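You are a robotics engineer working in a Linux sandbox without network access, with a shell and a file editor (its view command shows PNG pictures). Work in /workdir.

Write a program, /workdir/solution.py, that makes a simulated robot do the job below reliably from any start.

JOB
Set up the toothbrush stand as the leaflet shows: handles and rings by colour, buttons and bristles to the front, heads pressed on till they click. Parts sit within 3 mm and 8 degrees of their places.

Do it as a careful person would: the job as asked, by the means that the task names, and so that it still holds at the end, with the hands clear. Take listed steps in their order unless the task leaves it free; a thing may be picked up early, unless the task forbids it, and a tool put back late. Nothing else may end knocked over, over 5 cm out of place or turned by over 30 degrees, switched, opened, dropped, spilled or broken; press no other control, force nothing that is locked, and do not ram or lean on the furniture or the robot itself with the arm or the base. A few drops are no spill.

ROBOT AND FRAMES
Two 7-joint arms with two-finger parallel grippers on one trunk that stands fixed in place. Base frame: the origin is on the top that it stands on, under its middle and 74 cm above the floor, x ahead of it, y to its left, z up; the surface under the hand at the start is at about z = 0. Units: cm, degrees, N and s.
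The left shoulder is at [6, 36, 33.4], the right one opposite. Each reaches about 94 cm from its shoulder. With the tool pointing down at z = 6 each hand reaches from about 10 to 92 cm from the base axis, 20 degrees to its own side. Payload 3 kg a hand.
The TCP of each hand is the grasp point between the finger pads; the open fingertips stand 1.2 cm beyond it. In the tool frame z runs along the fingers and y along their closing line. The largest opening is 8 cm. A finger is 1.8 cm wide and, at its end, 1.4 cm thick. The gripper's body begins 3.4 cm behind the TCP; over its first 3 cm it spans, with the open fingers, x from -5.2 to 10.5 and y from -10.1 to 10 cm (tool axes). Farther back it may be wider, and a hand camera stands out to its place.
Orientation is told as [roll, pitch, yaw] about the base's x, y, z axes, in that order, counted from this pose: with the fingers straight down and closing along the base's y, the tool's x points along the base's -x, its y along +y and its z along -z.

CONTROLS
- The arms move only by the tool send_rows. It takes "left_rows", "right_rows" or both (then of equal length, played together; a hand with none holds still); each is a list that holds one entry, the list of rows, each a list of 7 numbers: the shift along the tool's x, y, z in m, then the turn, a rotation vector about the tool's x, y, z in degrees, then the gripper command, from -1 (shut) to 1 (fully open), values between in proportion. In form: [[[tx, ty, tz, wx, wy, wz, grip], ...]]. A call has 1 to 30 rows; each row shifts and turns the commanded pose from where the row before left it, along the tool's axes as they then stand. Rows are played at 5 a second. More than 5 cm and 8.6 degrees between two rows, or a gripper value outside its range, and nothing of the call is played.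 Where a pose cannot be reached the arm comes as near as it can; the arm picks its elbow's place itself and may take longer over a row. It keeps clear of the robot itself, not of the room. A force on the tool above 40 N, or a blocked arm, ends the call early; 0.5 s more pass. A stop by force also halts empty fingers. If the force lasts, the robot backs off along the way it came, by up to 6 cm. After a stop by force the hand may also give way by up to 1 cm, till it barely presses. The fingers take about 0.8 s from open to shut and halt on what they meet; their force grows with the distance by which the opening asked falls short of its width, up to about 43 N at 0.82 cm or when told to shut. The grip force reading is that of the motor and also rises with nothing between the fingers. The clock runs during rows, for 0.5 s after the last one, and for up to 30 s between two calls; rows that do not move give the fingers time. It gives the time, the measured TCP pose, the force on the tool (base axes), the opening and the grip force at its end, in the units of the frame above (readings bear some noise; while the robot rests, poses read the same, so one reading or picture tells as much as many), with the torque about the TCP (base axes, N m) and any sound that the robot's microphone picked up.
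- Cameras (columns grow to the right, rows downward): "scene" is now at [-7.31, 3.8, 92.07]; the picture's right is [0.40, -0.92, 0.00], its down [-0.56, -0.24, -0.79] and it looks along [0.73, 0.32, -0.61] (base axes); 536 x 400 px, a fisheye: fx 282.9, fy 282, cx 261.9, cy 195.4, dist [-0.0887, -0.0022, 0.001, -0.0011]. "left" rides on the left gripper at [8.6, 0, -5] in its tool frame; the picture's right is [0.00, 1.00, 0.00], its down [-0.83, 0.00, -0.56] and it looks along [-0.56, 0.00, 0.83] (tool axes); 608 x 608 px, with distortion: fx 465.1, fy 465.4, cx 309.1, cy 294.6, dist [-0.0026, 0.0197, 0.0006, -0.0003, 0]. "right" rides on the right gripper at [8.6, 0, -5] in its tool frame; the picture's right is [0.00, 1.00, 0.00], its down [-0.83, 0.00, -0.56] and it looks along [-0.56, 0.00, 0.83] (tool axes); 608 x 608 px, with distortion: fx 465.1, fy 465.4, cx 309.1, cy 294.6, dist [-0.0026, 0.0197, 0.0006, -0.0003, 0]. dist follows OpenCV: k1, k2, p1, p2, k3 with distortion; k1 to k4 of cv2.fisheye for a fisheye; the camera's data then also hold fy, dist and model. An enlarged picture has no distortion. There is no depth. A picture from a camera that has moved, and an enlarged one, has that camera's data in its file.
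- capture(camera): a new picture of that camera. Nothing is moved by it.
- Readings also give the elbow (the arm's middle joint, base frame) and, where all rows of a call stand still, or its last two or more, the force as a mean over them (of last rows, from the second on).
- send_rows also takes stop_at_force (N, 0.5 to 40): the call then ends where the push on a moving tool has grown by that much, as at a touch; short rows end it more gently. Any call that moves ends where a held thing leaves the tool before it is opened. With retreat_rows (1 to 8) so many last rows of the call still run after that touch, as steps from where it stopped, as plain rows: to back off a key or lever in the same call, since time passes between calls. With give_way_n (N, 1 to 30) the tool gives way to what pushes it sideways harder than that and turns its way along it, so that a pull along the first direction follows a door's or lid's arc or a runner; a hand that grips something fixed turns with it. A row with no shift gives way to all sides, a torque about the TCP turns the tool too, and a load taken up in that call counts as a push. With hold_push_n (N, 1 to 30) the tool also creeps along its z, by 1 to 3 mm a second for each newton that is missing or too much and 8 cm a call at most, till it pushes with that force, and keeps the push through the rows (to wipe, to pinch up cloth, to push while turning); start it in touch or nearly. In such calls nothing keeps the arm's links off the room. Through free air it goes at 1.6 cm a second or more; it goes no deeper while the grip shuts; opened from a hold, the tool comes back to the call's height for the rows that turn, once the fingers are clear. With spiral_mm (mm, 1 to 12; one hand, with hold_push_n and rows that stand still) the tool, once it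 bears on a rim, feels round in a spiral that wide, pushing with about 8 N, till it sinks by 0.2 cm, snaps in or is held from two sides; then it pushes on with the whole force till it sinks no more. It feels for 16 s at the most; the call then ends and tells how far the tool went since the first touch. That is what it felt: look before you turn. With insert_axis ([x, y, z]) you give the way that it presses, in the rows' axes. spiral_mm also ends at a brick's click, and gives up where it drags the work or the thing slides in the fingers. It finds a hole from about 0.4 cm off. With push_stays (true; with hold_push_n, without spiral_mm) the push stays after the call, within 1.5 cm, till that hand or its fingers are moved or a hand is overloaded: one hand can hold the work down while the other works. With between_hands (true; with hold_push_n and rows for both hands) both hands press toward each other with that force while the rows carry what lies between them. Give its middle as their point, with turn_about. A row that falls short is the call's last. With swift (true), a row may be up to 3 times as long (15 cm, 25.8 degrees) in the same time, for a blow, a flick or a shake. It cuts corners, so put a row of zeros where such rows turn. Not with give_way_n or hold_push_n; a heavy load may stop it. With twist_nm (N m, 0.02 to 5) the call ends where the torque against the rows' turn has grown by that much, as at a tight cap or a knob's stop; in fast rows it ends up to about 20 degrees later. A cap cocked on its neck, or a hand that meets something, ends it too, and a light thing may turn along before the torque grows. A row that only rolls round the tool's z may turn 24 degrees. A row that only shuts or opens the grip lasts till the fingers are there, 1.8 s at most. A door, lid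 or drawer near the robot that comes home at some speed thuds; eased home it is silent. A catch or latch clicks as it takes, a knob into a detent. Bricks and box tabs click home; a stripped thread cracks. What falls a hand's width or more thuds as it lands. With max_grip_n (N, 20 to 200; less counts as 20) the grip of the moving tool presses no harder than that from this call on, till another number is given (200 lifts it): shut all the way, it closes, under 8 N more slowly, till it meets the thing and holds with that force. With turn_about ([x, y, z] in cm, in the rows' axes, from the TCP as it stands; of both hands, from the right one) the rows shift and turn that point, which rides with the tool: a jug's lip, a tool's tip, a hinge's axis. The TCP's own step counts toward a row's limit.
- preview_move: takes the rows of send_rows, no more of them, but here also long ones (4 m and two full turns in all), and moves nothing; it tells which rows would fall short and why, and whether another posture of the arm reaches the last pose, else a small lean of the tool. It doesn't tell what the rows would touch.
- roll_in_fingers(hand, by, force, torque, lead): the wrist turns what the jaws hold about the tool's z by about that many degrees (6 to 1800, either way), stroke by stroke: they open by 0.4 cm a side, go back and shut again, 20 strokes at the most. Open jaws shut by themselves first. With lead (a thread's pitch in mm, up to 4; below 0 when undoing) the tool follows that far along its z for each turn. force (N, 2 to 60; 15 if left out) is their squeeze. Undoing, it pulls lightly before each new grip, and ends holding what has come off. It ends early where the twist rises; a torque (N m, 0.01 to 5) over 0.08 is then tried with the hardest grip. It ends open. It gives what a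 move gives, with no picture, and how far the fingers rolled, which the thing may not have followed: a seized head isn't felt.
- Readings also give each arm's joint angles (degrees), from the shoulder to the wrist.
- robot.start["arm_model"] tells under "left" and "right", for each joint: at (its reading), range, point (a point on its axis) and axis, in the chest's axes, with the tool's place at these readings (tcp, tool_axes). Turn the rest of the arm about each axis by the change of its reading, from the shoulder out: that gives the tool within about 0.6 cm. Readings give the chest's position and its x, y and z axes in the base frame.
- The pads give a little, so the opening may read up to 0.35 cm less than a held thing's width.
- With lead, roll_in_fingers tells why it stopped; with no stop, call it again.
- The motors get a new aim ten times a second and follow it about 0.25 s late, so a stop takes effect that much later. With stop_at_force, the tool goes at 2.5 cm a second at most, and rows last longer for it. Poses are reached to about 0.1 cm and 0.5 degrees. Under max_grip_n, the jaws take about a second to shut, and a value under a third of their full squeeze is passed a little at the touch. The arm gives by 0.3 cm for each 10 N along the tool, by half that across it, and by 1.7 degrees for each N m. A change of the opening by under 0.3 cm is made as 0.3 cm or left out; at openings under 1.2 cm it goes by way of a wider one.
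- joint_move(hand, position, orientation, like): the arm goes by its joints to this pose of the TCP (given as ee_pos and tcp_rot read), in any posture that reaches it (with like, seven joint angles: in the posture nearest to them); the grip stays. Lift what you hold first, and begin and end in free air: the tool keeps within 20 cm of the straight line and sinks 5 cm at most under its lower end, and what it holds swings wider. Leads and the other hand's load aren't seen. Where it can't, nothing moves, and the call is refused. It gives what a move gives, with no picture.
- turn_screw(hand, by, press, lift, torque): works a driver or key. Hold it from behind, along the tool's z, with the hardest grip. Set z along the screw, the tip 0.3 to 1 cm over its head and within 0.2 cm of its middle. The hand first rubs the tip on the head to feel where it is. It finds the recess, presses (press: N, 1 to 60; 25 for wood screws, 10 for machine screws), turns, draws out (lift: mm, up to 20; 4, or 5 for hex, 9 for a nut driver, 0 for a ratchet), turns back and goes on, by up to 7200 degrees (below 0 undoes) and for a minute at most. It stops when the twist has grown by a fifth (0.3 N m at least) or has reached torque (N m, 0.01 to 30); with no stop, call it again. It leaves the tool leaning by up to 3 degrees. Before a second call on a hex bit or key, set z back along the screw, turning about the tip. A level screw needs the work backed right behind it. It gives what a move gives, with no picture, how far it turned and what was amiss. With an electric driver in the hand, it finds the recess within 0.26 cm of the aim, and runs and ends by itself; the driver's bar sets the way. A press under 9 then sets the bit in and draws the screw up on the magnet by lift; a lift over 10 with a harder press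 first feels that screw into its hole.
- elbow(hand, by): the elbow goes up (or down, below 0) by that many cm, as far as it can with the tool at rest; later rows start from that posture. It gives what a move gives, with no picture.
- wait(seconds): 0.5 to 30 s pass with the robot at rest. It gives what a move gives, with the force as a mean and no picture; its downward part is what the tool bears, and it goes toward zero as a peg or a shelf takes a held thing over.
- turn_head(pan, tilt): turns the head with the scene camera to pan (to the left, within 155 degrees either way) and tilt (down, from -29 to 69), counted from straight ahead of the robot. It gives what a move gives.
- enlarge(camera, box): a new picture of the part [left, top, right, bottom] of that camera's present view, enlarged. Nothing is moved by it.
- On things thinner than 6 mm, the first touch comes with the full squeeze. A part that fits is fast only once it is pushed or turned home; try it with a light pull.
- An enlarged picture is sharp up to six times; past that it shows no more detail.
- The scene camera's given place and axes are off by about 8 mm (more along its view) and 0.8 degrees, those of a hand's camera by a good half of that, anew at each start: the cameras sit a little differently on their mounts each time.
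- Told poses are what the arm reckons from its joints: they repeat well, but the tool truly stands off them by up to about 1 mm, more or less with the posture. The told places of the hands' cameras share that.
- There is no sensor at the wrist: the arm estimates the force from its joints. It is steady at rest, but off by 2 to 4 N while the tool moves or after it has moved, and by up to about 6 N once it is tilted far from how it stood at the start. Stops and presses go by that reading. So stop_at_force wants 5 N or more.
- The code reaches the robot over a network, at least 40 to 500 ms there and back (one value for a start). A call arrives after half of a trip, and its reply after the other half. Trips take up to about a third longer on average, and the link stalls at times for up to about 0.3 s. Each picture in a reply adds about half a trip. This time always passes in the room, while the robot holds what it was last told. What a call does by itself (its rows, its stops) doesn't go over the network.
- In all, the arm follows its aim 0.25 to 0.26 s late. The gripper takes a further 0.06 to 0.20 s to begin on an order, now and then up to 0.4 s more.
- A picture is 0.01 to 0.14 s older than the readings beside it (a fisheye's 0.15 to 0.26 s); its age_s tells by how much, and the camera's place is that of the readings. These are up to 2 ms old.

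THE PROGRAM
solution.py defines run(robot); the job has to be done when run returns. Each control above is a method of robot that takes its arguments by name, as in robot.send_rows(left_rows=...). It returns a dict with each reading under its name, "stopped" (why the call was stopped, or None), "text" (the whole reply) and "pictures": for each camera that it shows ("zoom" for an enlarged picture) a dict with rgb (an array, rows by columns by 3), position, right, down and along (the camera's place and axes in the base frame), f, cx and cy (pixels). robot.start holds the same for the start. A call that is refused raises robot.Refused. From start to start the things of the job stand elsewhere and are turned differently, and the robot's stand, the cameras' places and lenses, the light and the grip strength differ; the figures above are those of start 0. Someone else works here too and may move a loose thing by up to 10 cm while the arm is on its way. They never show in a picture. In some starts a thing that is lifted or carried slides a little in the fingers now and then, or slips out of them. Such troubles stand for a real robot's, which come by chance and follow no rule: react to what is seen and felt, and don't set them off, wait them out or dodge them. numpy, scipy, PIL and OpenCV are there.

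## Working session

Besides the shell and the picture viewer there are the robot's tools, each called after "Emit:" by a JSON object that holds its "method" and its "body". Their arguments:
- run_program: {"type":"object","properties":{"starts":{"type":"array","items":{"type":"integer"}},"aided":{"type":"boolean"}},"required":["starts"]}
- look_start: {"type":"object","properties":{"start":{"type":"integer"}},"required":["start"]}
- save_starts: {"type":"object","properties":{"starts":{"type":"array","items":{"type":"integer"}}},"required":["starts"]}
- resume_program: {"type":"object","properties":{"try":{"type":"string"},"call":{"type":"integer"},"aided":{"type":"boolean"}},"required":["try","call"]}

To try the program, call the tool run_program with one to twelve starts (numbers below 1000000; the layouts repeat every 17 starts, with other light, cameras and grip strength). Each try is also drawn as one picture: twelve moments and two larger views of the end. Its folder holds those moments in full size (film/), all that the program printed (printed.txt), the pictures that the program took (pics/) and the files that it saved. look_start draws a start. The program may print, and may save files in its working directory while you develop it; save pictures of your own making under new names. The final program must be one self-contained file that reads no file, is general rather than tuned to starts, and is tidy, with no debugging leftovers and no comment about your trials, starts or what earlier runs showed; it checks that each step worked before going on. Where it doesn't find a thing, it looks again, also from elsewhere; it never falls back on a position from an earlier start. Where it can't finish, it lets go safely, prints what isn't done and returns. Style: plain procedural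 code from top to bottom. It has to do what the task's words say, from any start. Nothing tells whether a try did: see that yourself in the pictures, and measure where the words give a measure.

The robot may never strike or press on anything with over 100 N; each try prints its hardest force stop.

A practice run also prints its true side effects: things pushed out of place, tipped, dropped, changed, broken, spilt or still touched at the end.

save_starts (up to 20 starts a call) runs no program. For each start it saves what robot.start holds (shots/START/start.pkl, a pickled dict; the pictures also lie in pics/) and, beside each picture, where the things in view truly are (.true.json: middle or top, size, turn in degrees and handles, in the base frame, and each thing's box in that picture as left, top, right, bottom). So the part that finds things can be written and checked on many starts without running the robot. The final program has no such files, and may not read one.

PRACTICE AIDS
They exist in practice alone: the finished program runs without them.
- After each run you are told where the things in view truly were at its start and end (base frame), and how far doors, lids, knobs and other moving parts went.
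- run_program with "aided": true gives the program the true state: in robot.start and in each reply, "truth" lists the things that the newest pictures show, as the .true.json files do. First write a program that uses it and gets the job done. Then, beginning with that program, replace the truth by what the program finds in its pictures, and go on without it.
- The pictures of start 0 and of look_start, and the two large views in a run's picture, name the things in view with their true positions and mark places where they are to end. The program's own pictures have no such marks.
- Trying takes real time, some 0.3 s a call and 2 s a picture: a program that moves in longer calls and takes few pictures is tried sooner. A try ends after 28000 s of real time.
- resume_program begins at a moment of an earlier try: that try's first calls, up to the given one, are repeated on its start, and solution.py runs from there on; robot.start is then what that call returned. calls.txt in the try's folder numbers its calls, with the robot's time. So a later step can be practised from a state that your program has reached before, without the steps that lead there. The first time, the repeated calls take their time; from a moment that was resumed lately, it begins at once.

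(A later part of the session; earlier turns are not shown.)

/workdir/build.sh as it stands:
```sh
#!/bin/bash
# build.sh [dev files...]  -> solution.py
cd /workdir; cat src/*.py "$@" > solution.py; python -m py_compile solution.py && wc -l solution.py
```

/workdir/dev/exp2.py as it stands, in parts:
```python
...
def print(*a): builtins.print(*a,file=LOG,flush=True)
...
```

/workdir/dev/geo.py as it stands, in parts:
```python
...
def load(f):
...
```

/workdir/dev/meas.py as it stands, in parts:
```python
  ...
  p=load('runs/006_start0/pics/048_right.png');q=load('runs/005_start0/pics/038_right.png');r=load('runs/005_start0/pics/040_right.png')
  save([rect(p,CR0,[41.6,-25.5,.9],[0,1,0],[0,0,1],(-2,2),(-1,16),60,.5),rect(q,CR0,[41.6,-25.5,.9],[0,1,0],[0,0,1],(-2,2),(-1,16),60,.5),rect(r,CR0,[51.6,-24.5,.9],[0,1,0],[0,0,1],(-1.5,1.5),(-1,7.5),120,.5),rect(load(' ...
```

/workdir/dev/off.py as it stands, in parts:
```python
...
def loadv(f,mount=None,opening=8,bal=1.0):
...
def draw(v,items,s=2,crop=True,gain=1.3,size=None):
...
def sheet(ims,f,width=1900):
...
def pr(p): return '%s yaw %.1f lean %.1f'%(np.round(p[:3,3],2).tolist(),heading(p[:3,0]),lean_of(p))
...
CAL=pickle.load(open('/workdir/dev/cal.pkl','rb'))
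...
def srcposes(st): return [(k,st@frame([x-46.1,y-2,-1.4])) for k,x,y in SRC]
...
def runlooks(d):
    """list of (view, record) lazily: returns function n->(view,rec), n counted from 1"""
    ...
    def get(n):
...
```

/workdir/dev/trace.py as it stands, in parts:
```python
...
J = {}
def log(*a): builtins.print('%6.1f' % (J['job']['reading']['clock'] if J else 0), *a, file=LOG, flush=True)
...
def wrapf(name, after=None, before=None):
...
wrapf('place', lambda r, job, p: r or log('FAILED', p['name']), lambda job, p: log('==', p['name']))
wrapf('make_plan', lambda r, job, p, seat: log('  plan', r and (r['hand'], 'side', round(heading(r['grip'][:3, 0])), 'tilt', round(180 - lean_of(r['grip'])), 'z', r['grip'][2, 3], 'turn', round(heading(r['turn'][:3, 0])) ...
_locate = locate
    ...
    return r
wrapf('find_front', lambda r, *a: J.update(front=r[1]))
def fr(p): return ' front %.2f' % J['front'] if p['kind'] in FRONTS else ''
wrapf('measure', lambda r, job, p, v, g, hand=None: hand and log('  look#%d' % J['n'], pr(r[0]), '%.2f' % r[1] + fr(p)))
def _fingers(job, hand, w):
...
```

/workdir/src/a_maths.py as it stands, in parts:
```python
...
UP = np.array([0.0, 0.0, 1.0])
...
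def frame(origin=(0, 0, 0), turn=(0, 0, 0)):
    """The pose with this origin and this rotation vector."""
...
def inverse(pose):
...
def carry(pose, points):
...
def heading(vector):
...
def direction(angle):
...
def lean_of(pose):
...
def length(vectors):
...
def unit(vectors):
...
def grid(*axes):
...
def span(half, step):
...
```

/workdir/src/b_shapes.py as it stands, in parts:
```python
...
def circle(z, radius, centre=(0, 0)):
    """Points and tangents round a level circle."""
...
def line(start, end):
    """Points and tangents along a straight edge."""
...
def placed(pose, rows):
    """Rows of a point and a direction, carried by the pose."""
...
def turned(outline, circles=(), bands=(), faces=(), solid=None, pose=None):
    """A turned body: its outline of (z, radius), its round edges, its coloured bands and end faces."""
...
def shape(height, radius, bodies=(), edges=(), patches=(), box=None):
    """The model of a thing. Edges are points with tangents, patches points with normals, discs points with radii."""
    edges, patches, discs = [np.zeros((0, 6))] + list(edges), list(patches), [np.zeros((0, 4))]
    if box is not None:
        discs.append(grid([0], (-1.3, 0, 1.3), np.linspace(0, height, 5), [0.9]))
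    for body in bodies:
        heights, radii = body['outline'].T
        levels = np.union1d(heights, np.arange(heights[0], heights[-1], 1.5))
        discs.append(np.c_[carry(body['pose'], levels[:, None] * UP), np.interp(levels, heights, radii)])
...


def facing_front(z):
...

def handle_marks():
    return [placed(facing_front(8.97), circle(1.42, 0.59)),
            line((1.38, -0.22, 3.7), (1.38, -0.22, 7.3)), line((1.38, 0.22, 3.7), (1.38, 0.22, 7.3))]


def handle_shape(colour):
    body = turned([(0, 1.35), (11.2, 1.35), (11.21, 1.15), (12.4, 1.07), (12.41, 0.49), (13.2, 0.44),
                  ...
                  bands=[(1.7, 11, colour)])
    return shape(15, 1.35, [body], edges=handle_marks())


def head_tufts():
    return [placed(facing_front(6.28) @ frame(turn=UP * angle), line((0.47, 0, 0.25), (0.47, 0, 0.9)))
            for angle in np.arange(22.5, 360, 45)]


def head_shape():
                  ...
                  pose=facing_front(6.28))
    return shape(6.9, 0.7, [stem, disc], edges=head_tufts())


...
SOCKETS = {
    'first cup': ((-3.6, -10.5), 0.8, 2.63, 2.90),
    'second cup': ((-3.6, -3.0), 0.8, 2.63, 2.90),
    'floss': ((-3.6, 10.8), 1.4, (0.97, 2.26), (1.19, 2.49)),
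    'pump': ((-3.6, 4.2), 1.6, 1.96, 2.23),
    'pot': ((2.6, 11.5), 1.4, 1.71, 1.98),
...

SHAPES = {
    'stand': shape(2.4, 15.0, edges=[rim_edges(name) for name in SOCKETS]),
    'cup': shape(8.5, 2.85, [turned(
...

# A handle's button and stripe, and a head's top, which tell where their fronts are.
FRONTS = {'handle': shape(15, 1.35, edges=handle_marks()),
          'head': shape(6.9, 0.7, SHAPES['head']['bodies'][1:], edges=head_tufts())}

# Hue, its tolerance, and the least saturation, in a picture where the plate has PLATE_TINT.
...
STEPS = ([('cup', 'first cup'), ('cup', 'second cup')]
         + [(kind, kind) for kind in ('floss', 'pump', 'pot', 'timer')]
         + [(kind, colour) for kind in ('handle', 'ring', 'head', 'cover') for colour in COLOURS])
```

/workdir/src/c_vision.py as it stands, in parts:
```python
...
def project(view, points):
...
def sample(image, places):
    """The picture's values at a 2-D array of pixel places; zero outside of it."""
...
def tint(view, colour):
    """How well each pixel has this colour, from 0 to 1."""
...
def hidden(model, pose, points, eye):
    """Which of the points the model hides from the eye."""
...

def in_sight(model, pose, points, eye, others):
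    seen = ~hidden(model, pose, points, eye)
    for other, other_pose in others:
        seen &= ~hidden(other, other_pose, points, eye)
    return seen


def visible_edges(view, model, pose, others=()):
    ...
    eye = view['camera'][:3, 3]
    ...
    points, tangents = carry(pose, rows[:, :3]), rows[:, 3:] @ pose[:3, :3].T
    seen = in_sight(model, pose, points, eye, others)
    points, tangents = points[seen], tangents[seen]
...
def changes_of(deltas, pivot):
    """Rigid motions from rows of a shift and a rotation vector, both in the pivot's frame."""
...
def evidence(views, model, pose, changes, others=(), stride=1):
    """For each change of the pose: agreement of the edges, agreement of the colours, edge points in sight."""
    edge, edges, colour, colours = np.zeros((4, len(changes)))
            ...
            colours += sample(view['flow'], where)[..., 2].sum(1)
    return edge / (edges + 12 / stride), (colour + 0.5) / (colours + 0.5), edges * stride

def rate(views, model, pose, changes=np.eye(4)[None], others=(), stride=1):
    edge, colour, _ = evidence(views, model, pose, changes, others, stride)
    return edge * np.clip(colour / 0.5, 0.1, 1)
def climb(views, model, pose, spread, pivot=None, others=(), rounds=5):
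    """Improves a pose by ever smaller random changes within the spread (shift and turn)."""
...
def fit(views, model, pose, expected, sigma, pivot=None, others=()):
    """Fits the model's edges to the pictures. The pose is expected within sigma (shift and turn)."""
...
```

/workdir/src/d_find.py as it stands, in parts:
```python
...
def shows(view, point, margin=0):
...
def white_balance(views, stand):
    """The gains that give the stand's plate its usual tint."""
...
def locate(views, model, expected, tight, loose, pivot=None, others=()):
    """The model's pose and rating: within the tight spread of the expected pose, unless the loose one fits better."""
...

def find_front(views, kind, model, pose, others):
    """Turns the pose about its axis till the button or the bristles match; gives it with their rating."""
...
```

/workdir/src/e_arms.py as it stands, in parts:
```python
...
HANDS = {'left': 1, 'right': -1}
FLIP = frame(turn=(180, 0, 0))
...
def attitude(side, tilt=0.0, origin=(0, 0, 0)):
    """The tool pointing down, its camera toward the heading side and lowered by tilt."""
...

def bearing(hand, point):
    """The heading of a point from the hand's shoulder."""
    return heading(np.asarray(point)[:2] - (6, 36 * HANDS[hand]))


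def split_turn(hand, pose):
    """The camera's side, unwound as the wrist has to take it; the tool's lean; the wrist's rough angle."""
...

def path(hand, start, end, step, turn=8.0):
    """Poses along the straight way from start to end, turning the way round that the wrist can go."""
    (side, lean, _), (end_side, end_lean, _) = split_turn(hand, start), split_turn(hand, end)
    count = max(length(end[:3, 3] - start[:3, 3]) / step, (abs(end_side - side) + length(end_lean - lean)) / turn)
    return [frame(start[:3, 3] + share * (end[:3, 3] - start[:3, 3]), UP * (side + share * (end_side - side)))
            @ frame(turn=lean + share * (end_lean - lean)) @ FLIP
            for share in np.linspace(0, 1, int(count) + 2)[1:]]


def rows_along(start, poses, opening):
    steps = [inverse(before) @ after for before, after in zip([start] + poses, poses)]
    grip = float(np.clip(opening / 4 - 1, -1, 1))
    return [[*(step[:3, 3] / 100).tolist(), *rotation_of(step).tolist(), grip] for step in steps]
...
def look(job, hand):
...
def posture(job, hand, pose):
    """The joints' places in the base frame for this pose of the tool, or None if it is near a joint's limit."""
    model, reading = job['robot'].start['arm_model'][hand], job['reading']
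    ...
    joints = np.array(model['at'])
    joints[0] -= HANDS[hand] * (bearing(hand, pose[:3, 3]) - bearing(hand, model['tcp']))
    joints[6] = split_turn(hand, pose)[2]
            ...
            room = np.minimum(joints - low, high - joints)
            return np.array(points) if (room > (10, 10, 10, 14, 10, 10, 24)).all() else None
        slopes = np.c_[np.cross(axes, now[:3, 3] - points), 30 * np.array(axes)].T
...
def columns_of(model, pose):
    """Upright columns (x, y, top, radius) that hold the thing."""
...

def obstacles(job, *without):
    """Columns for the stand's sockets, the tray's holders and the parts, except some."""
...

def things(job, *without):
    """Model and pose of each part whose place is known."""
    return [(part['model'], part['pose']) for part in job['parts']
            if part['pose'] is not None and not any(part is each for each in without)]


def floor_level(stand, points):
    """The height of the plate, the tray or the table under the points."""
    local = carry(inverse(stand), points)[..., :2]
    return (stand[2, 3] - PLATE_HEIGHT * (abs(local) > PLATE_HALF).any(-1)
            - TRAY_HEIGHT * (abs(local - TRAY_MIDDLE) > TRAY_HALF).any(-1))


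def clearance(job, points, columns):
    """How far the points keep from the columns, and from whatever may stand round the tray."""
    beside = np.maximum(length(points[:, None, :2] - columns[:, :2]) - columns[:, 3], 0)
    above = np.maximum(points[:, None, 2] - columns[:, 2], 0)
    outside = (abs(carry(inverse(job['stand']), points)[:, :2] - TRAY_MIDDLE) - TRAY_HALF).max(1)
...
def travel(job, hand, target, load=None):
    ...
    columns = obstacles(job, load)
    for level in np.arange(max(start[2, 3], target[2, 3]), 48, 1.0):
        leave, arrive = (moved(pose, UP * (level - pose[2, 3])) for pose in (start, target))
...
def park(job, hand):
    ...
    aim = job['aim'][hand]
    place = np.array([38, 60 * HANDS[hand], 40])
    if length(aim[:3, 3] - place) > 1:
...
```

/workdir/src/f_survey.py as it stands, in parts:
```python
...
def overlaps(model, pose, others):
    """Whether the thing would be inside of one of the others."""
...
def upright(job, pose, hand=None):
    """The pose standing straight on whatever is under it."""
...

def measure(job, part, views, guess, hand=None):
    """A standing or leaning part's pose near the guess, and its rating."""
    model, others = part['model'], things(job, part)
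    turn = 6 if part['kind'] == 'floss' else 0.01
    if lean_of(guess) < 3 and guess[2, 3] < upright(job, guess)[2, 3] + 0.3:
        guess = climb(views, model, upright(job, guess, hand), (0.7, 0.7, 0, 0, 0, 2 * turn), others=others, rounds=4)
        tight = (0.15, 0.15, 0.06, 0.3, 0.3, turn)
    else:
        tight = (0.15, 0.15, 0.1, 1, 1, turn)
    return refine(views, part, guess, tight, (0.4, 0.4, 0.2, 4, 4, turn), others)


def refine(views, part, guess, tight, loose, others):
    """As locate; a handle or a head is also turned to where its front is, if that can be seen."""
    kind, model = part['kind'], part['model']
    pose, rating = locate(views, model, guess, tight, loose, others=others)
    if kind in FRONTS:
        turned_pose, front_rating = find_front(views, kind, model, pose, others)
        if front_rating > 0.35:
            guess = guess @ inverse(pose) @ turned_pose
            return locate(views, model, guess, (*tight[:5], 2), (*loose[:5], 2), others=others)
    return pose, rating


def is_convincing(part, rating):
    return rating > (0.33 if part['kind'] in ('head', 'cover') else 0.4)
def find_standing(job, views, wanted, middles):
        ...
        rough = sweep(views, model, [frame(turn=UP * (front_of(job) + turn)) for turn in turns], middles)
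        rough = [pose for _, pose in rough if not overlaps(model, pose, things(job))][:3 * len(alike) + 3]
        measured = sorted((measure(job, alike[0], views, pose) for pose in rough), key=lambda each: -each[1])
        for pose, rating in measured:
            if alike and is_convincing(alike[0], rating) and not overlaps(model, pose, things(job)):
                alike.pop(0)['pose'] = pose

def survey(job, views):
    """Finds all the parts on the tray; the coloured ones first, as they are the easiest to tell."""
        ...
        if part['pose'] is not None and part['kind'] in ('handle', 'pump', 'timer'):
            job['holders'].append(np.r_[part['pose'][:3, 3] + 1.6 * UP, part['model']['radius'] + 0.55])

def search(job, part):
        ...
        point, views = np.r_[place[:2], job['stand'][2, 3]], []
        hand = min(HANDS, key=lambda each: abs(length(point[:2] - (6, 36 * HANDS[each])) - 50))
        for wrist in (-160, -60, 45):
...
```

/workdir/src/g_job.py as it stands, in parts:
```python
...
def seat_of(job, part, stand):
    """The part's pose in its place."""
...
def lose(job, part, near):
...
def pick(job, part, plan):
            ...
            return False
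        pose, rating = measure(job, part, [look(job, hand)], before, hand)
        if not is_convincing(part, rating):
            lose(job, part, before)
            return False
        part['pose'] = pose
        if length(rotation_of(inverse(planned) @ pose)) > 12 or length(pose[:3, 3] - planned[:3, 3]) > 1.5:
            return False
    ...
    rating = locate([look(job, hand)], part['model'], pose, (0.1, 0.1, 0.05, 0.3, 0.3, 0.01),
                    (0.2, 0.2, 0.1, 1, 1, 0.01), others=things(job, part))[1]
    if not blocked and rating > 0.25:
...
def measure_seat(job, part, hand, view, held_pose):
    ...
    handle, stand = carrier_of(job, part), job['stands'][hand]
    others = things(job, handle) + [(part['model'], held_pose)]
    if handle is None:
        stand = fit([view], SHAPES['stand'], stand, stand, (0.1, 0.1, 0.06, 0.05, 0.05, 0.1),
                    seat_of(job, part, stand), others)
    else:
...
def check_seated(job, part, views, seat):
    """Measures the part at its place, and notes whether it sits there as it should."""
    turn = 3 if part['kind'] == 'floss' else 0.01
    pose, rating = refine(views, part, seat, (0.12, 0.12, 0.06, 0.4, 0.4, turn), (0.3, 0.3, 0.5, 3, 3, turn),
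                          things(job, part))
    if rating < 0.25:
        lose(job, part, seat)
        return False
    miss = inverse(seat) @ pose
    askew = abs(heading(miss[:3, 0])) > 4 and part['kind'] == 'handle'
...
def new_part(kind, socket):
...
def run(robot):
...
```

```bash
cd /workdir && cp -r src /tmp/src_v1 && python - <<'EOF'
import re
def sub(f,a,b,n=1):
    s=open(f).read();assert s.count(a)>=1,(f,a);open(f,'w').write(s.replace(a,b) if n==0 else s.replace(a,b,n))
f='src/b_shapes.py'
sub(f,'''SHAPES = {
    'stand':''','''def post(height, radius):
    """A solid that takes the room of a socket or a holder."""
    if np.ndim(radius):
        return shape(height, radius[1], box=np.array([*radius, height / 2]))
    return shape(height, radius, [turned([(0, radius), (height, radius)])])


POSTS = {name: post(z, outer) for name, (_, z, _, outer) in SOCKETS.items()}

SHAPES = {
    'stand':''')
sub(f,'''        discs.append(grid([0], (-1.3, 0, 1.3), np.linspace(0, height, 5), [0.9]))''',
'''        discs.append(grid([0], np.linspace(-1, 1, 4) * (box[1] - box[0]), np.linspace(0, height, 5), [box[0] + 0.1]))''')
sub(f,'''def handle_marks():
    return [placed(facing_front(8.97), circle(1.42, 0.59)),
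            line((1.38, -0.22, 3.7), (1.38, -0.22, 7.3)), line((1.38, 0.22, 3.7), (1.38, 0.22, 7.3))]


''','')
sub(f,'''    return shape(15, 1.35, [body], edges=handle_marks())


def head_tufts():
    return [placed(facing_front(6.28) @ frame(turn=UP * angle), line((0.47, 0, 0.25), (0.47, 0, 0.9)))
            for angle in np.arange(22.5, 360, 45)]
''','''    button = placed(facing_front(8.97), circle(1.42, 0.59))
    stripe = [line((1.38, y, 3.7), (1.38, y, 7.3)) for y in (-0.22, 0.22)]
    return shape(15, 1.35, [body], edges=[button] + stripe)
''')
sub(f,'''    return shape(6.9, 0.7, [stem, disc], edges=head_tufts())''','''    tufts = [placed(facing_front(6.28) @ frame(turn=UP * angle), line((0.47, 0, 0.25), (0.47, 0, 0.9)))
             for angle in np.arange(22.5, 360, 45)]
    return shape(6.9, 0.7, [stem, disc], edges=tufts)''')
sub(f,'''# A handle's button and stripe, and a head's top, which tell where their fronts are.
FRONTS = {'handle': shape(15, 1.35, edges=handle_marks()),
          'head': shape(6.9, 0.7, SHAPES['head']['bodies'][1:], edges=head_tufts())}
''','''BRISTLES = dict(SHAPES['head'], bodies=SHAPES['head']['bodies'][1:],
                edges=SHAPES['head']['edges'][SHAPES['head']['edges'][:, 2] > 5])
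''')
f='src/c_vision.py'
sub(f,'''def in_sight(model, pose, points, eye, others):
    seen = ~hidden(model, pose, points, eye)
    for other, other_pose in others:
        seen &= ~hidden(other, other_pose, points, eye)
    return seen
''','''def in_sight(points, eye, solids):
    """Which of the points none of the solids (model and pose) hides from the eye."""
    seen, rays = np.ones(len(points), bool), unit(points - eye)
    for model, pose in solids:
        centres = carry(pose, model['discs'][:, :3]) - eye
        if ((centres ** 2).sum(1) - (rays @ centres.T) ** 2 < model['discs'][:, 3] ** 2 + 1).any():
            seen &= ~hidden(model, pose, points, eye)
    return seen
''')
sub(f,"seen = in_sight(model, pose, points, eye, others)","seen = in_sight(points, eye, [(model, pose), *others])")
sub(f,"in_sight(model, pose, points, eye, others)","in_sight(points, eye, [(model, pose), *others])")
f='src/d_find.py'
s=open(f).read();i=s.index('def find_front')
s=s[:i]+'''def find_button(views, model, pose, others):
    """How far a handle is turned from the pose: to where its white marks show, else to a side that is unseen."""
    angles, heights = span(177, 3), (4.2, 5, 5.8, 6.6, 8.8, 9.15)
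    normals = np.tile([direction(angle) for angle in angles], (len(heights), 1))
    points = carry(pose, 1.38 * normals + np.repeat(heights, len(angles))[:, None] * UP)
    score = -abs(angles) / 500
    for view in views:
        eye, places = view['camera'][:3, 3], project(view, points).reshape(len(heights), -1, 2)
        facing = normals @ unit(carry(inverse(pose), eye) * (1, 1, 0)) > 0.45
        seen = (facing & in_sight(points, eye, others)).reshape(len(heights), -1) * sample(view['flow'], places)[..., 2]
        coloured = sample(tint(view, model['colours'][0]), places)
        contrast = np.minimum(np.roll(coloured, 12, 1), np.roll(coloured, -12, 1)) - coloured
        score += sum(np.roll((seen * (contrast - 0.25)).sum(0), shift) for shift in range(-3, 4)) / 7
    return angles[score.argmax()]


def find_bristles(views, pose, others):
    """How far a head is turned from the pose."""
    coarse, fine = span(165, 15), span(6, 3)
    changes = changes_of(np.outer(fine, (0, 0, 0, 0, 0, 1)), pose)
    ratings = np.concatenate([rate(views, BRISTLES, pose @ frame(turn=UP * angle), changes, others) for angle in coarse])
    angles = grid(coarse, fine).sum(1)
    return angles[np.argmax(ratings - 0.1 * np.minimum(abs(angles) / 20, 1))]
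'''
open(f,'w').write(s)

f='src/e_arms.py'
sub(f,'''def bearing(hand, point):
    """The heading of a point from the hand's shoulder."""
    return heading(np.asarray(point)[:2] - (6, 36 * HANDS[hand]))
''','''def shoulder(hand):
    return np.array([6.0, 36.0 * HANDS[hand], 0.0])


def bearing(hand, point):
    """The heading of a point from the hand's shoulder."""
    return heading(point - shoulder(hand))


def range_of(hand, point):
    """The level distance of a point from the hand's shoulder."""
    return length((point - shoulder(hand))[:2])
''')
s=open(f).read();i=s.index('def path(');j=s.index('def rows_along')
s=s[:i]+'''def path(hand, start, end, step, turn=8.0):
    """Poses on the way from start to end, which bends round the shoulder and turns as the wrist can."""
    first, last = (np.r_[bearing(hand, pose[:3, 3]), range_of(hand, pose[:3, 3]), pose[2, 3], side, lean]
                   for pose in (start, end) for side, lean, _ in [split_turn(hand, pose)])
    change = last - first
    way = length([np.radians(change[0]) * max(first[1], last[1]), *change[1:3]])
    count = max(way / step, (abs(change[3]) + length(change[4:])) / turn)
    return [frame(shoulder(hand) + radius * direction(angle) + z * UP, UP * side) @ frame(turn=lean) @ FLIP
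            for angle, radius, z, side, *lean in np.linspace(first, last, int(count) + 2)[1:]]


'''+s[j:]
open(f,'w').write(s)
sub(f,'''    """The joints' places in the base frame for this pose of the tool, or None if it is near a joint's limit."""''','''    """The joint angles for this pose of the tool, with the elbow up; None if one is near its limit."""''')
sub(f,"return np.array(points) if (room > (10, 10, 10, 14, 10, 10, 24)).all() else None","return joints if (room > (10, 10, 10, 7, 10, 10, 22)).all() else None")
sub(f,"bearing(hand, model['tcp'])","bearing(hand, tool[:3, 3])")
s=open(f).read();i=s.index('def obstacles');j=s.index('def floor_level')
s=s[:i]+'''def things(job, *without):
    """Model and pose of each part whose place is known, except some."""
    return [(part['model'], part['pose']) for part in job['parts']
            if part['pose'] is not None and not any(part is each for each in without)]


def solids(job, *without):
    """Model and pose of the stand's sockets, the tray's holders and the parts, except some."""
    sockets = [(POSTS[name], job['stand'] @ frame((*SOCKETS[name][0], 0))) for name in SOCKETS]
    return sockets + job['holders'] + things(job, *without)


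def obstacles(job, *without):
    return np.vstack([columns_of(*each) for each in solids(job, *without)])


'''+s[j:]
open(f,'w').write(s)
sub(f,"    for level in np.arange(max(start[2, 3], target[2, 3]), 48, 1.0):","    for level in np.arange(max(start[2, 3], target[2, 3]), max(start[2, 3], target[2, 3], 47) + 1):")
sub(f,"place = np.array([38, 60 * HANDS[hand], 40])","place = np.array([42, 62 * HANDS[hand], 40])")

f='src/f_survey.py'
s=open(f).read();i=s.index('def measure(');j=s.index('def is_convincing')
s=s[:i]+'''def measure(job, part, views, guess, hand=None):
    """A standing or leaning part's pose near the guess, and its rating."""
    model, others = part['model'], solids(job, part)
    turn = {'floss': 6, 'handle': 2, 'head': 2}.get(part['kind'], 0.01)
    if lean_of(guess) < 3 and guess[2, 3] < upright(job, guess)[2, 3] + 0.3:
        guess = climb(views, model, upright(job, guess, hand), (0.7, 0.7, 0, 0, 0, 2 * turn * (turn > 2)), others=others,
                      rounds=4)
        tight = (0.15, 0.15, 0.06, 0.3, 0.3, turn)
    else:
        tight = (0.15, 0.15, 0.1, 1, 1, turn)
    return locate(views, model, guess, tight, (0.4, 0.4, 0.2, 4, 4, turn), others=others)


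def facing(job, part, views, pose):
    """The pose of a handle or a head, turned about its axis to where its front is."""
    if part['kind'] not in ('handle', 'head'):
        return pose
    model, others = part['model'], solids(job, part)
    angle = find_button(views, model, pose, others) if part['kind'] == 'handle' else find_bristles(views, pose, others)
    pose = pose @ frame(turn=UP * angle)
    return fit(views, model, pose, pose, (0.05, 0.05, 0.02, 0.1, 0.1, 4), pose, others)


'''+s[j:]
open(f,'w').write(s)
sub(f,"                alike.pop(0)['pose'] = pose","                part = alike.pop(0)\n                part['pose'] = facing(job, part, views, pose)")
sub(f,"job['holders'].append(np.r_[part['pose'][:3, 3] + 1.6 * UP, part['model']['radius'] + 0.55])","job['holders'].append((post(1.3, part['model']['radius'] + 0.5), upright(job, part['pose'])))")
sub(f,"abs(length(point[:2] - (6, 36 * HANDS[each])) - 50)","abs(range_of(each, point) - 50)")

f='src/g_job.py'
sub(f,"kind in FRONTS","kind in ('handle', 'head')")
sub(f,'''        pose, rating = measure(job, part, [look(job, hand)], before, hand)
        if not is_convincing(part, rating):
            lose(job, part, before)
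            return False
        part['pose'] = pose
''','''        views = [look(job, hand)]
        pose, rating = measure(job, part, views, before, hand)
        if not is_convincing(part, rating):
            lose(job, part, before)
            return False
        pose = part['pose'] = facing(job, part, views, pose)
''')
sub(f,"(0.2, 0.2, 0.1, 1, 1, 0.01), others=things(job, part))[1]","(0.2, 0.2, 0.1, 1, 1, 0.01), others=solids(job, part))[1]")
sub(f,'''    others = things(job, handle) + [(part['model'], held_pose)]
    if handle is None:
        stand = fit([view], SHAPES['stand'], stand, stand, (0.1, 0.1, 0.06, 0.05, 0.05, 0.1),
                    seat_of(job, part, stand), others)''','''    others = solids(job, handle) + [(part['model'], held_pose)]
    if handle is None:
        stand = fit([view], SHAPES['stand'], stand, stand, (0.1, 0.1, 0.06, 0.05, 0.05, 0.1),
                    seat_of(job, part, stand), things(job) + others[-1:])''')
sub(f,'''    pose, rating = refine(views, part, seat, (0.12, 0.12, 0.06, 0.4, 0.4, turn), (0.3, 0.3, 0.5, 3, 3, turn),
                          things(job, part))
    if rating < 0.25:
        lose(job, part, seat)
        return False
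''','''    pose, rating = locate(views, part['model'], seat, (0.12, 0.12, 0.06, 0.4, 0.4, turn), (0.3, 0.3, 0.5, 3, 3, turn),
                          others=solids(job, part))
    if rating < 0.25:
        lose(job, part, seat)
        return False
    pose = facing(job, part, views, pose)
''')
f='dev/trace.py'
sub(f,'''wrapf('find_front', lambda r, *a: J.update(front=r[1]))
def fr(p): return ' front %.2f' % J['front'] if p['kind'] in FRONTS else ''
''','''wrapf('find_button', lambda r, *a: J.update(front=r))
wrapf('find_bristles', lambda r, *a: J.update(front=r))
wrapf('facing', lambda r, job, p, v, pose: p['kind'] in ('handle', 'head') and len(v) == 1 and log('  front', J['front'], '->', pr(r)))
def fr(p): return ''
''')
sub(f,"'z', r['grip'][2, 3]","'z', float(r['grip'][2, 3])")
EOF
cat >> dev/off.py <<'EOF'
class FakeRobot:
    def __init__(s,n=0): s.start=pickle.load(open('/workdir/shots/%d/start.pkl'%n,'rb'))
    def preview_move(s,**k): return dict(text='ok')
def job_of(r,n=0):
    rb=FakeRobot(n)
    job=dict(robot=rb,reading=rb.start,heard='',hand='left',stand=r['stand'],stands={h:r['stand'] for h in HANDS},mount={},balance={},holders=[],parts=[new_part(*s) for s in STEPS])
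    for p,(nm,pose,held,pl) in zip(job['parts'],r['parts']): p.update(pose=pose,held=held,placed=pl)
    job['aim']={h:attitude(0,0,(42,62*s,40)) for h,s in HANDS.items()};job['opening']=dict.fromkeys(HANDS,8.)
    return job
def part_of(job,name): return next(p for p in job['parts'] if p['name']==name)
EOF
cat > /tmp/a.py <<'EOF'
exec(open('/workdir/dev/off.py').read())
g=runlooks('runs/012_start0')
for n in (55,58,59,60,61):
    v,r=g(n);job=job_of(r);p=part_of(job,'red handle')
    for t in (0,40,100,180,-100):
        pose=frame(p['pose'][:3,3],UP*t)
        pose,ra=measure(job,p,[v],pose)
        print(n,t,round(ra,2),pr(facing(job,p,[v],pose)))
for n in (28,29,33,39,42):
    v,r=g(n);job=job_of(r);p=part_of(job,'floss');seat=seat_of(job,p,job['stand'])
    print(n,check_seated(job,p,[v],seat),pr(inverse(seat)@p['pose']),rate([v],p['model'],p['pose'],others=solids(job,p)))
# survey
v,r=g(16);job=job_of(r);views=[]
for n in (6,7,8,14,15,16):
    v,r=g(n);views.append(v)
import cProfile
cProfile.run('survey(job,views)','/tmp/prof')
for p in job['parts']: print(p['name'],pr(p['pose']))
import pstats;pstats.Stats('/tmp/prof').sort_stats('cumtime').print_stats(14)
EOF
python /tmp/a.py | cut -c1-150
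```

```text
55 0 0.73 [41.52, -25.43, 0.87] yaw -1.1 lean 0.1
55 40 0.7 [41.52, -25.43, 0.87] yaw -1.1 lean 0.1
55 100 0.71 [41.53, -25.44, 0.86] yaw -1.1 lean 0.1
55 180 0.72 [41.53, -25.44, 0.87] yaw -180.0 lean 0.1
55 -100 0.69 [41.53, -25.44, 0.87] yaw -1.2 lean 0.1
58 0 0.72 [48.62, -9.01, 2.31] yaw 46.8 lean 0.1
58 40 0.67 [48.63, -9.01, 2.31] yaw 46.4 lean 0.1
58 100 0.71 [48.64, -9.01, 2.32] yaw 100.4 lean 0.1
58 180 0.72 [48.64, -9.01, 2.32] yaw 180.0 lean 0.1
58 -100 0.74 [48.64, -9.01, 2.31] yaw -103.4 lean 0.1
59 0 0.72 [48.73, -9.07, 2.14] yaw -2.5 lean 0.2
59 40 0.72 [48.73, -9.06, 2.13] yaw 40.0 lean 0.1
59 100 0.72 [48.73, -9.06, 2.14] yaw 100.0 lean 0.1
59 180 0.66 [48.73, -9.07, 2.13] yaw 175.1 lean 0.1
59 -100 0.59 [48.73, -9.05, 2.13] yaw -35.9 lean 0.2
60 0 0.75 [48.75, -9.05, 2.15] yaw 42.7 lean 0.1
60 40 0.72 [48.77, -9.06, 2.15] yaw 42.4 lean 0.0
60 100 0.75 [48.77, -9.06, 2.16] yaw 99.1 lean 0.0
60 180 0.76 [48.78, -9.06, 2.16] yaw 180.0 lean 0.0
60 -100 0.74 [48.77, -9.05, 2.16] yaw -107.7 lean 0.0
61 0 0.71 [48.73, -9.09, 2.13] yaw -3.1 lean 0.2
61 40 0.7 [48.72, -9.08, 2.13] yaw 40.0 lean 0.1
61 100 0.71 [48.72, -9.08, 2.13] yaw 100.0 lean 0.1
61 180 0.64 [48.73, -9.07, 2.13] yaw 172.7 lean 0.1
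61 -100 0.57 [48.73, -9.08, 2.14] yaw -37.5 lean 0.1
28 True [0.03, 0.05, -0.03] yaw 0.5 lean 0.1 [0.67948293]
29 True [-0.03, 0.02, -0.01] yaw 0.4 lean 0.0 [0.59965631]
33 True [-0.08, 0.03, -0.02] yaw 0.4 lean 0.1 [0.61940143]
39 True [-0.07, 0.02, -0.01] yaw 0.4 lean 0.1 [0.60270733]
42 True [0.02, -0.07, -0.02] yaw 0.2 lean 0.1 [0.62052124]
first cup [41.54, 24.03, 0.9] yaw -0.1 lean 0.1
second cup [41.51, 35.06, 0.91] yaw -0.1 lean 0.1
floss [60.54, -2.97, 0.82] yaw 0.8 lean 0.0
pump [61.54, 35.03, 0.88] yaw -0.1 lean 0.1
pot [60.55, 8.03, 0.83] yaw -0.1 lean 0.2
timer [60.55, 17.05, 0.85] yaw -0.1 lean 0.0
red handle [41.58, -25.5, 0.83] yaw -0.6 lean 0.3
green handle [41.57, -18.47, 0.85] yaw -118.2 lean 0.3
blue handle [41.59, -32.49, 0.81] yaw -0.4 lean 0.3
red ring [60.11, -17.98, 0.81] yaw -0.1 lean 0.0
green ring [60.15, -30.97, 0.88] yaw -0.1 lean 0.0
blue ring [60.13, -24.5, 0.88] yaw -0.1 lean 0.0
red head [51.69, -30.99, 0.86] yaw -0.2 lean 0.1
green head [51.68, -24.51, 0.87] yaw -0.1 lean 0.1
blue head [38.8, -32.58, 0.88] yaw -0.1 lean 0.0
red cover [52.55, 23.08, 0.8] yaw -0.1 lean 0.0
green cover [52.54, 36.62, 0.81] yaw -0.1 lean 0.2
blue cover [52.53, 29.85, 0.8] yaw -0.1 lean 0.2
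Wed Dec 30 22:56:27 2026    /tmp/prof

         34563888 function calls (34482024 primitive calls) in 66.179 seconds

   Ordered by: cumulative time
   List reduced from 234 to 14 due to restriction <14>

   ncalls  tottime  percall  cumtime  percall filename:lineno(function)
        1    0.000    0.000   66.179   66.179 {built-in method builtins.exec}
        1    0.000    0.000   66.178   66.178 <string>:1(<module>)
        1    0.000    0.000   66.178   66.178 <string>:984(survey)
        1    0.002    0.002   66.176   66.176 <string>:969(find_standing)
     5741    1.719    0.000   55.300    0.010 <string>:415(evidence)
296055/263655    0.113    0.000   38.318    0.000 {built-in method builtins.sorted}
      106    0.001    0.000   38.218    0.361 <string>:977(<genexpr>)
       93    0.003    0.000   38.217    0.411 <string>:942(measure)
    29206    0.708    0.000   32.985    0.001 <string>:387(visible_edges)
     2243    0.022    0.000   32.979    0.015 <string>:436(rate)
       93    0.005    0.000   30.875    0.332 <string>:586(locate)
      279    0.108    0.000   27.513    0.099 <string>:441(climb)
       13    0.146    0.011   26.908    2.070 <string>:550(sweep)
    53822    5.882    0.000   21.210    0.000 <string>:377(in_sight)
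```

```bash
cd /workdir && cat > /tmp/a.py <<'EOF'
exec(open('/workdir/dev/off.py').read())
g=runlooks('runs/012_start0')
ims=[]
for n in (55,58,59,60,6,7,8):
  v,r=g(n)
  if n<10: r=g(17)[1]
  job=job_of(r)
  for nm in (['red handle'] if n>10 else ['red handle','green handle','blue handle']):
    p=part_of(job,nm);pose=frame(p['pose'][:3,3])
    A=span(177,1.5);H=np.arange(11,2,-.07)
    N=np.tile([direction(a) for a in A],(len(H),1));P=carry(pose,1.35*N+np.repeat(H,len(A))[:,None]*UP)
    pl=project(v,P).reshape(len(H),-1,2)
    f=(N@unit(carry(inverse(pose),v['camera'][:3,3])*(1,1,0))>.15).reshape(len(H),-1,1)
    a=np.clip((sample(v['tone'],pl)-25)*1.3*f,0,255);t=sample(tint(v,p['model']['colours'][0]),pl)[...,None]*f*255;s=sample(v['hsv'],pl)[...,1:2]*f*255
    ims.append(np.vstack([a,np.repeat(t,3,2),np.repeat(s,3,2)]).astype(np.uint8))
sheet(ims,'view/a.png')
EOF
python /tmp/a.py
```

```text
(no output)
```

View /workdir/view/a.png

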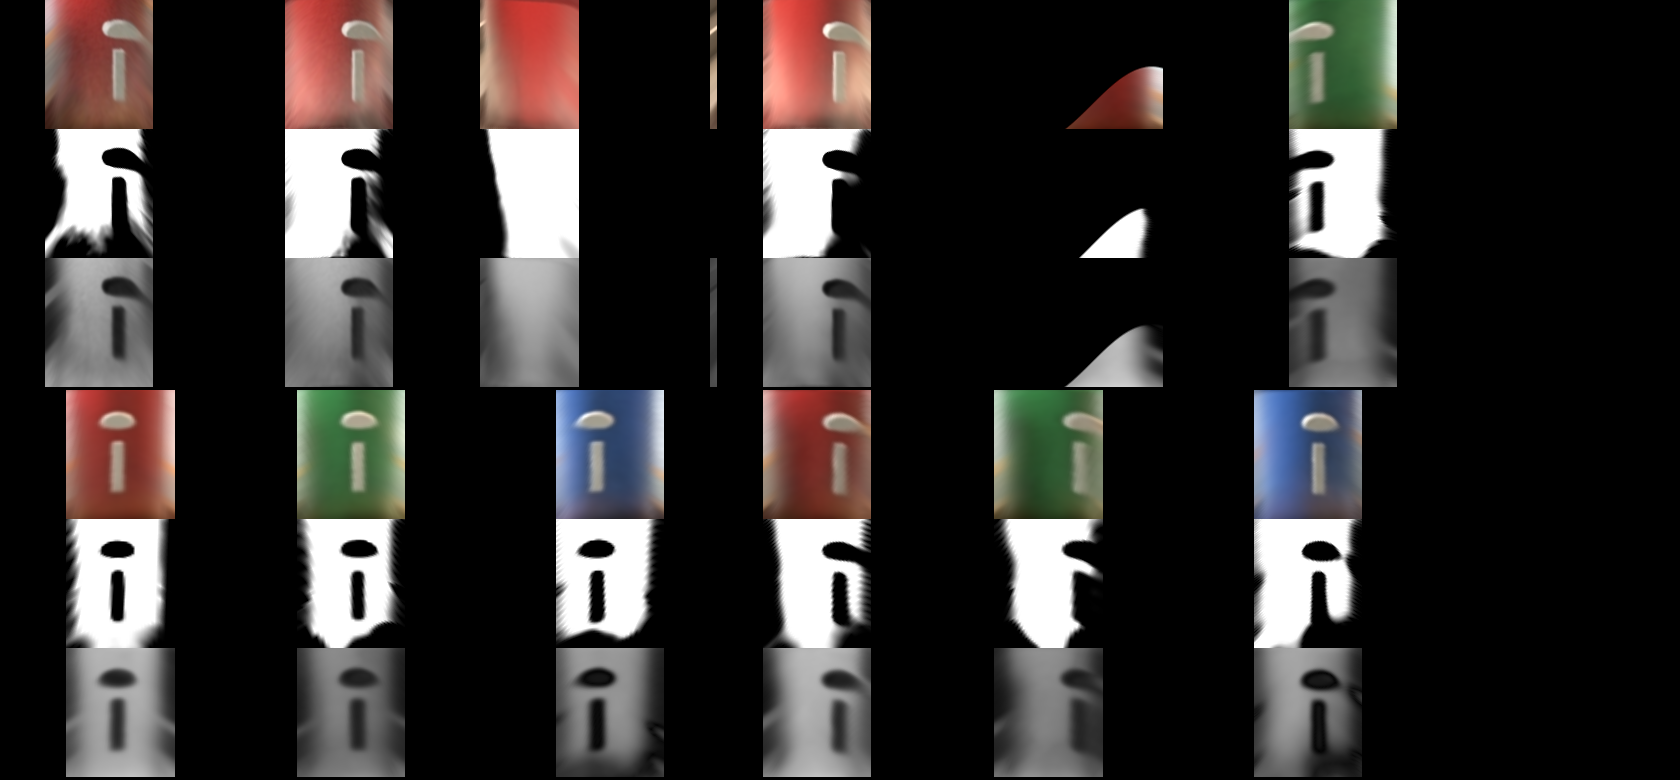

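```bash
cd /workdir && python - <<'EOF'
f='src/d_find.py'
s=open(f).read();i=s.index('def find_button');j=s.index('def find_bristles')
s=s[:i]+'''def find_button(views, pose, others):
    """How far a handle is turned from the pose: to where its white marks show, else to a side that is unseen."""
    angles = span(177, 3)
    normals = np.array([direction(angle) for angle in angles])
    points = carry(pose, [1.38 * normals + z * UP for z in (10.6, 9.1, 7.95, 6.5)])
    score = -abs(angles) / 1000
    for view in views:
        eye, places = view['camera'][:3, 3], project(view, points)
        seen = (in_sight(points.reshape(-1, 3), eye, others).reshape(4, -1) * sample(view['flow'], places)[..., 2]).min(0)
        seen *= np.clip((normals @ unit(carry(inverse(pose), eye) * (1, 1, 0)) - 0.4) / 0.25, 0, 1)
        above, button, between, stripe = sample(view['hsv'], places)[..., 1]
        paler = np.clip((np.minimum(above, between) - button) / 0.2, 0, 1) + np.clip((between - stripe) / 0.3, 0, 1)
        score += sum(np.roll(seen * (paler - 0.7), shift) for shift in range(-3, 4)) / 7
    return angles[score.argmax()]


'''+s[j:]
open(f,'w').write(s)
f='src/f_survey.py'
s=open(f).read().replace("find_button(views, model, pose, others)","find_button(views, pose, others)");open(f,'w').write(s)
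EOF
cat > /tmp/a.py <<'EOF'
exec(open('/workdir/dev/off.py').read())
g=runlooks('runs/012_start0')
for n in (55,58,59,60,61,7,8,6):
    v,r=g(n)
    if n<10: r=g(17)[1]
    job=job_of(r)
    for nm in (['red handle'] if n>10 else ['red handle','green handle','blue handle']):
      p=part_of(job,nm);o=[]
      for t in (0,40,100,180,-100):
        pose=frame(p['pose'][:3,3],UP*t)
        pose,ra=measure(job,p,[v],pose)
        o.append(round(heading(facing(job,p,[v],pose)[:3,0]),1))
      print(n,nm,np.array(o))
views=[g(n)[0] for n in (6,7,8,14,15,16)]
job=job_of(g(17)[1])
for p in job['parts']:
    if p['kind']=='head': print(pr(p['pose']));p['pose']=None
p=part_of(job,'red head')
ims=[]
for c in ((51.6,-18),(51.6,-24.5),(51.6,-31),(38.8,-32.58)):
    pose,ra=measure(job,p,views,frame((*c,.85)));print(pr(pose),ra,evidence(views,p['model'],pose,np.eye(4)[None],solids(job,p)))
    ims+=[draw(v,[(p['model'],pose,solids(job,p))],size=250) for v in views[:3]]+[draw(v,[(p['model'],pose,[])],size=250) for v in views[1:2]]
sheet(ims,'view/a.png')
EOF
python /tmp/a.py | cut -c1-200
```

```text
55 red handle [-1.1 -1.1 -1.1 -1.2 -1.2]
58 red handle [-0.3 -0.3 -0.4 -0.5 -0.4]
59 red handle [ -2.5  40.  100.  173.7 -35.9]
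60 red handle [-0.4 -0.5 -0.4 -0.7 -0.6]
61 red handle [ -3.1  40.  100.  172.7 -36.7]
7 red handle [ 0.1  0.1  0.1  0.3 -0. ]
7 green handle [-0.5 -0.6 -0.4 -0.6 -0.6]
7 blue handle [ 0.1  0.   0.4  0.2 -0.1]
8 red handle [-1.3 -1.5 -1.7 -1.8 -1.8]
8 green handle [-2.8 -2.2 -3.2 -3.4 -2.9]
8 blue handle [-0.4 -0.5 -0.4 -0.6 -0.5]
6 red handle [   0.    40.   100.3 -180.  -100. ]
6 green handle [1.5 1.9 2.1 1.9 1.9]
6 blue handle [   0.   40.  100.  180. -100.]
[51.69, -30.99, 0.86] yaw 0.6 lean 0.1
[51.69, -24.51, 0.87] yaw -1.4 lean 0.1
[38.79, -32.58, 0.88] yaw -0.1 lean 0.0
[51.62, -17.99, 0.76] yaw 0.0 lean 0.1 0.5287984564107261 (array([0.52879846]), array([1.]), array([326.]))
[51.65, -24.49, 0.77] yaw 0.2 lean 0.1 0.565777972501951 (array([0.56577797]), array([1.]), array([157.]))
[51.67, -30.99, 0.77] yaw -0.2 lean 0.1 0.6050011961563119 (array([0.6050012]), array([1.]), array([153.]))
[39.04, -32.61, 0.75] yaw -0.0 lean 0.0 0.4204385240489215 (array([0.42043852]), array([1.]), array([11.]))
```

View /workdir/view/a.png

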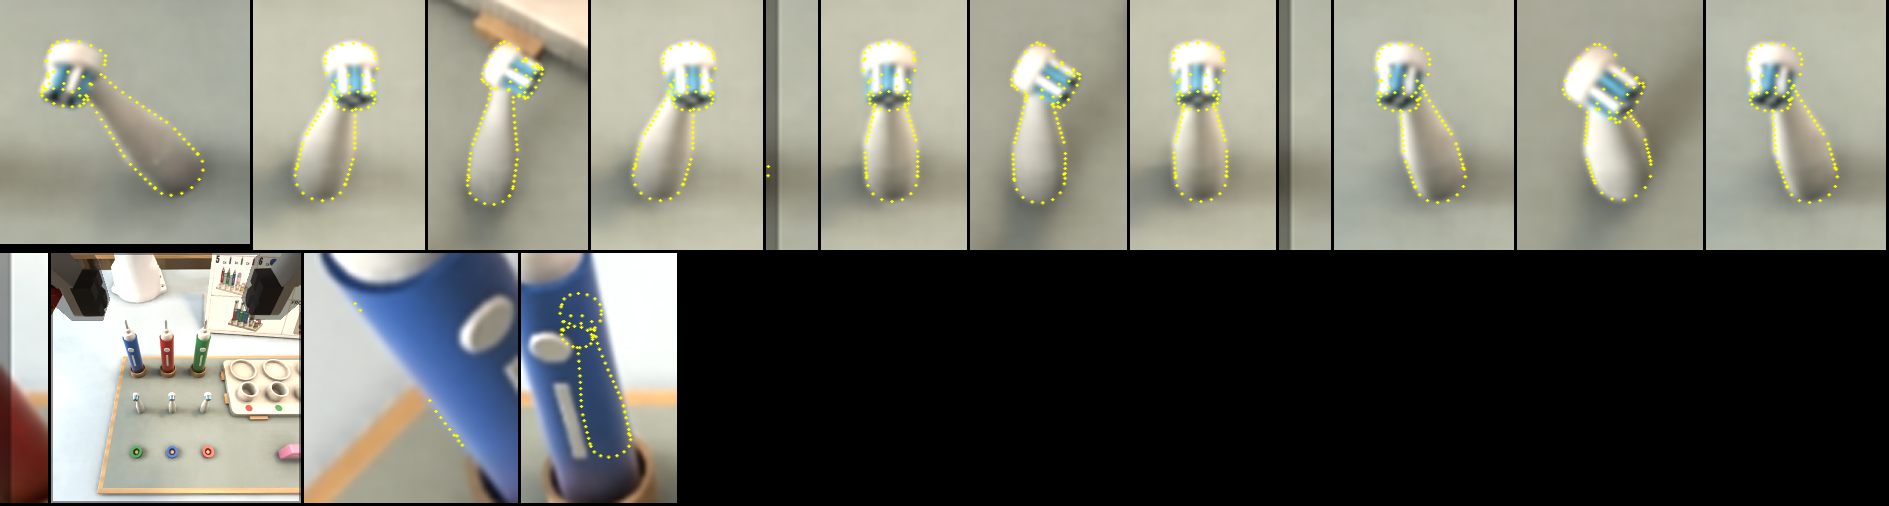

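```bash
cd /workdir && python - <<'EOF'
f='src/c_vision.py'
s=open(f).read().replace("return edge / (edges + 12 / stride), (colour + 0.5) / (colours + 0.5), edges * stride","return edge / np.maximum(edges + 12 / stride, 55 / stride), (colour + 0.5) / (colours + 0.5)");open(f,'w').write(s)
s=open(f).read().replace("edge, colour, _ = evidence","edge, colour = evidence").replace("agreement of the edges, agreement of the colours, edge points in sight","how well the edges agree, and how well the colours do");open(f,'w').write(s)
EOF
cat > /tmp/a.py <<'EOF'
exec(open('/workdir/dev/off.py').read())
for s in (0,1,5,6,7,10,14,15,16,19):
    fs=sorted(glob.glob('runs/011_start%d/pics/*_right.png'%s))[1:]
    mount,st=CAL[(s,'right')]
    vs=[loadv(f,mount) for f in fs]
    bal=white_balance(vs[:5],st)
    vs=[loadv(f,mount,8,bal) for f in fs[5:]]
    o=[]
    for k,pose in srcposes(st):
        if k!='head': continue
        for v in vs:
            P=carry(pose@facing_front(6.28),circle(.58,.47)[:,:3]);N=unit(P-carry(pose,(.58,0,6.28)))
            ok=(N*unit(v['camera'][:3,3]-P)).sum(1)>.25
            if not shows(v,P[0],10): continue
            o.append(sample(v['hsv'],project(v,P[ok])[None])[0])
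    o=np.vstack(o);b=o[o[:,1]>np.percentile(o[:,1],50)]
    print(s,len(fs),len(o),'sat',np.round(np.percentile(o[:,1],(10,30,50,70,90)),2),'hue',np.round(np.percentile(b[:,0],(5,25,50,75,95))))
EOF
python /tmp/a.py | cut -c1-200
```

```text
0 8 46 sat [0.08 0.1  0.17 0.27 0.33] hue [183. 188. 190. 192. 194.]
1 8 46 sat [0.06 0.12 0.15 0.18 0.37] hue [177. 182. 186. 192. 193.]
5 8 46 sat [0.07 0.11 0.14 0.21 0.36] hue [176. 189. 194. 196. 197.]
6 8 46 sat [0.08 0.12 0.14 0.18 0.3 ] hue [179. 187. 195. 196. 201.]
7 8 41 sat [0.06 0.14 0.19 0.23 0.38] hue [183. 189. 192. 196. 198.]
10 8 52 sat [0.06 0.13 0.16 0.21 0.35] hue [181. 192. 195. 196. 197.]
14 8 52 sat [0.07 0.11 0.14 0.24 0.33] hue [178. 190. 195. 198. 200.]
15 8 52 sat [0.06 0.08 0.11 0.16 0.3 ] hue [157. 177. 188. 192. 196.]
16 8 51 sat [0.07 0.1  0.16 0.2  0.33] hue [190. 193. 197. 199. 203.]
19 8 46 sat [0.07 0.12 0.15 0.25 0.39] hue [184. 191. 195. 196. 199.]
```

```bash
cd /workdir && python - <<'EOF'
def sub(f,a,b):
    s=open(f).read();assert s.count(a)==1,(f,a,s.count(a));open(f,'w').write(s.replace(a,b))
f='src/f_survey.py'
sub(f,'''        rough = [pose for _, pose in rough if not overlaps(model, pose, things(job))][:3 * len(alike) + 3]
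''','''        rough = [(rating, pose) for rating, pose in rough if not overlaps(model, pose, things(job))][:3 * len(alike) + 3]
        rough = [pose for rating, pose in rough if rating > 0.55 * rough[0][0]]
''')
sub(f,'''    model, others = part['model'], solids(job, part)
    turn = {''','''    model, others = part['model'], solids(job, part)
    views = [view for view in views if shows(view, carry(guess, UP * model['height'] / 2), -40)]
    turn = {''')
EOF
./build.sh dev/trace.py
```

```text
1365 solution.py
```

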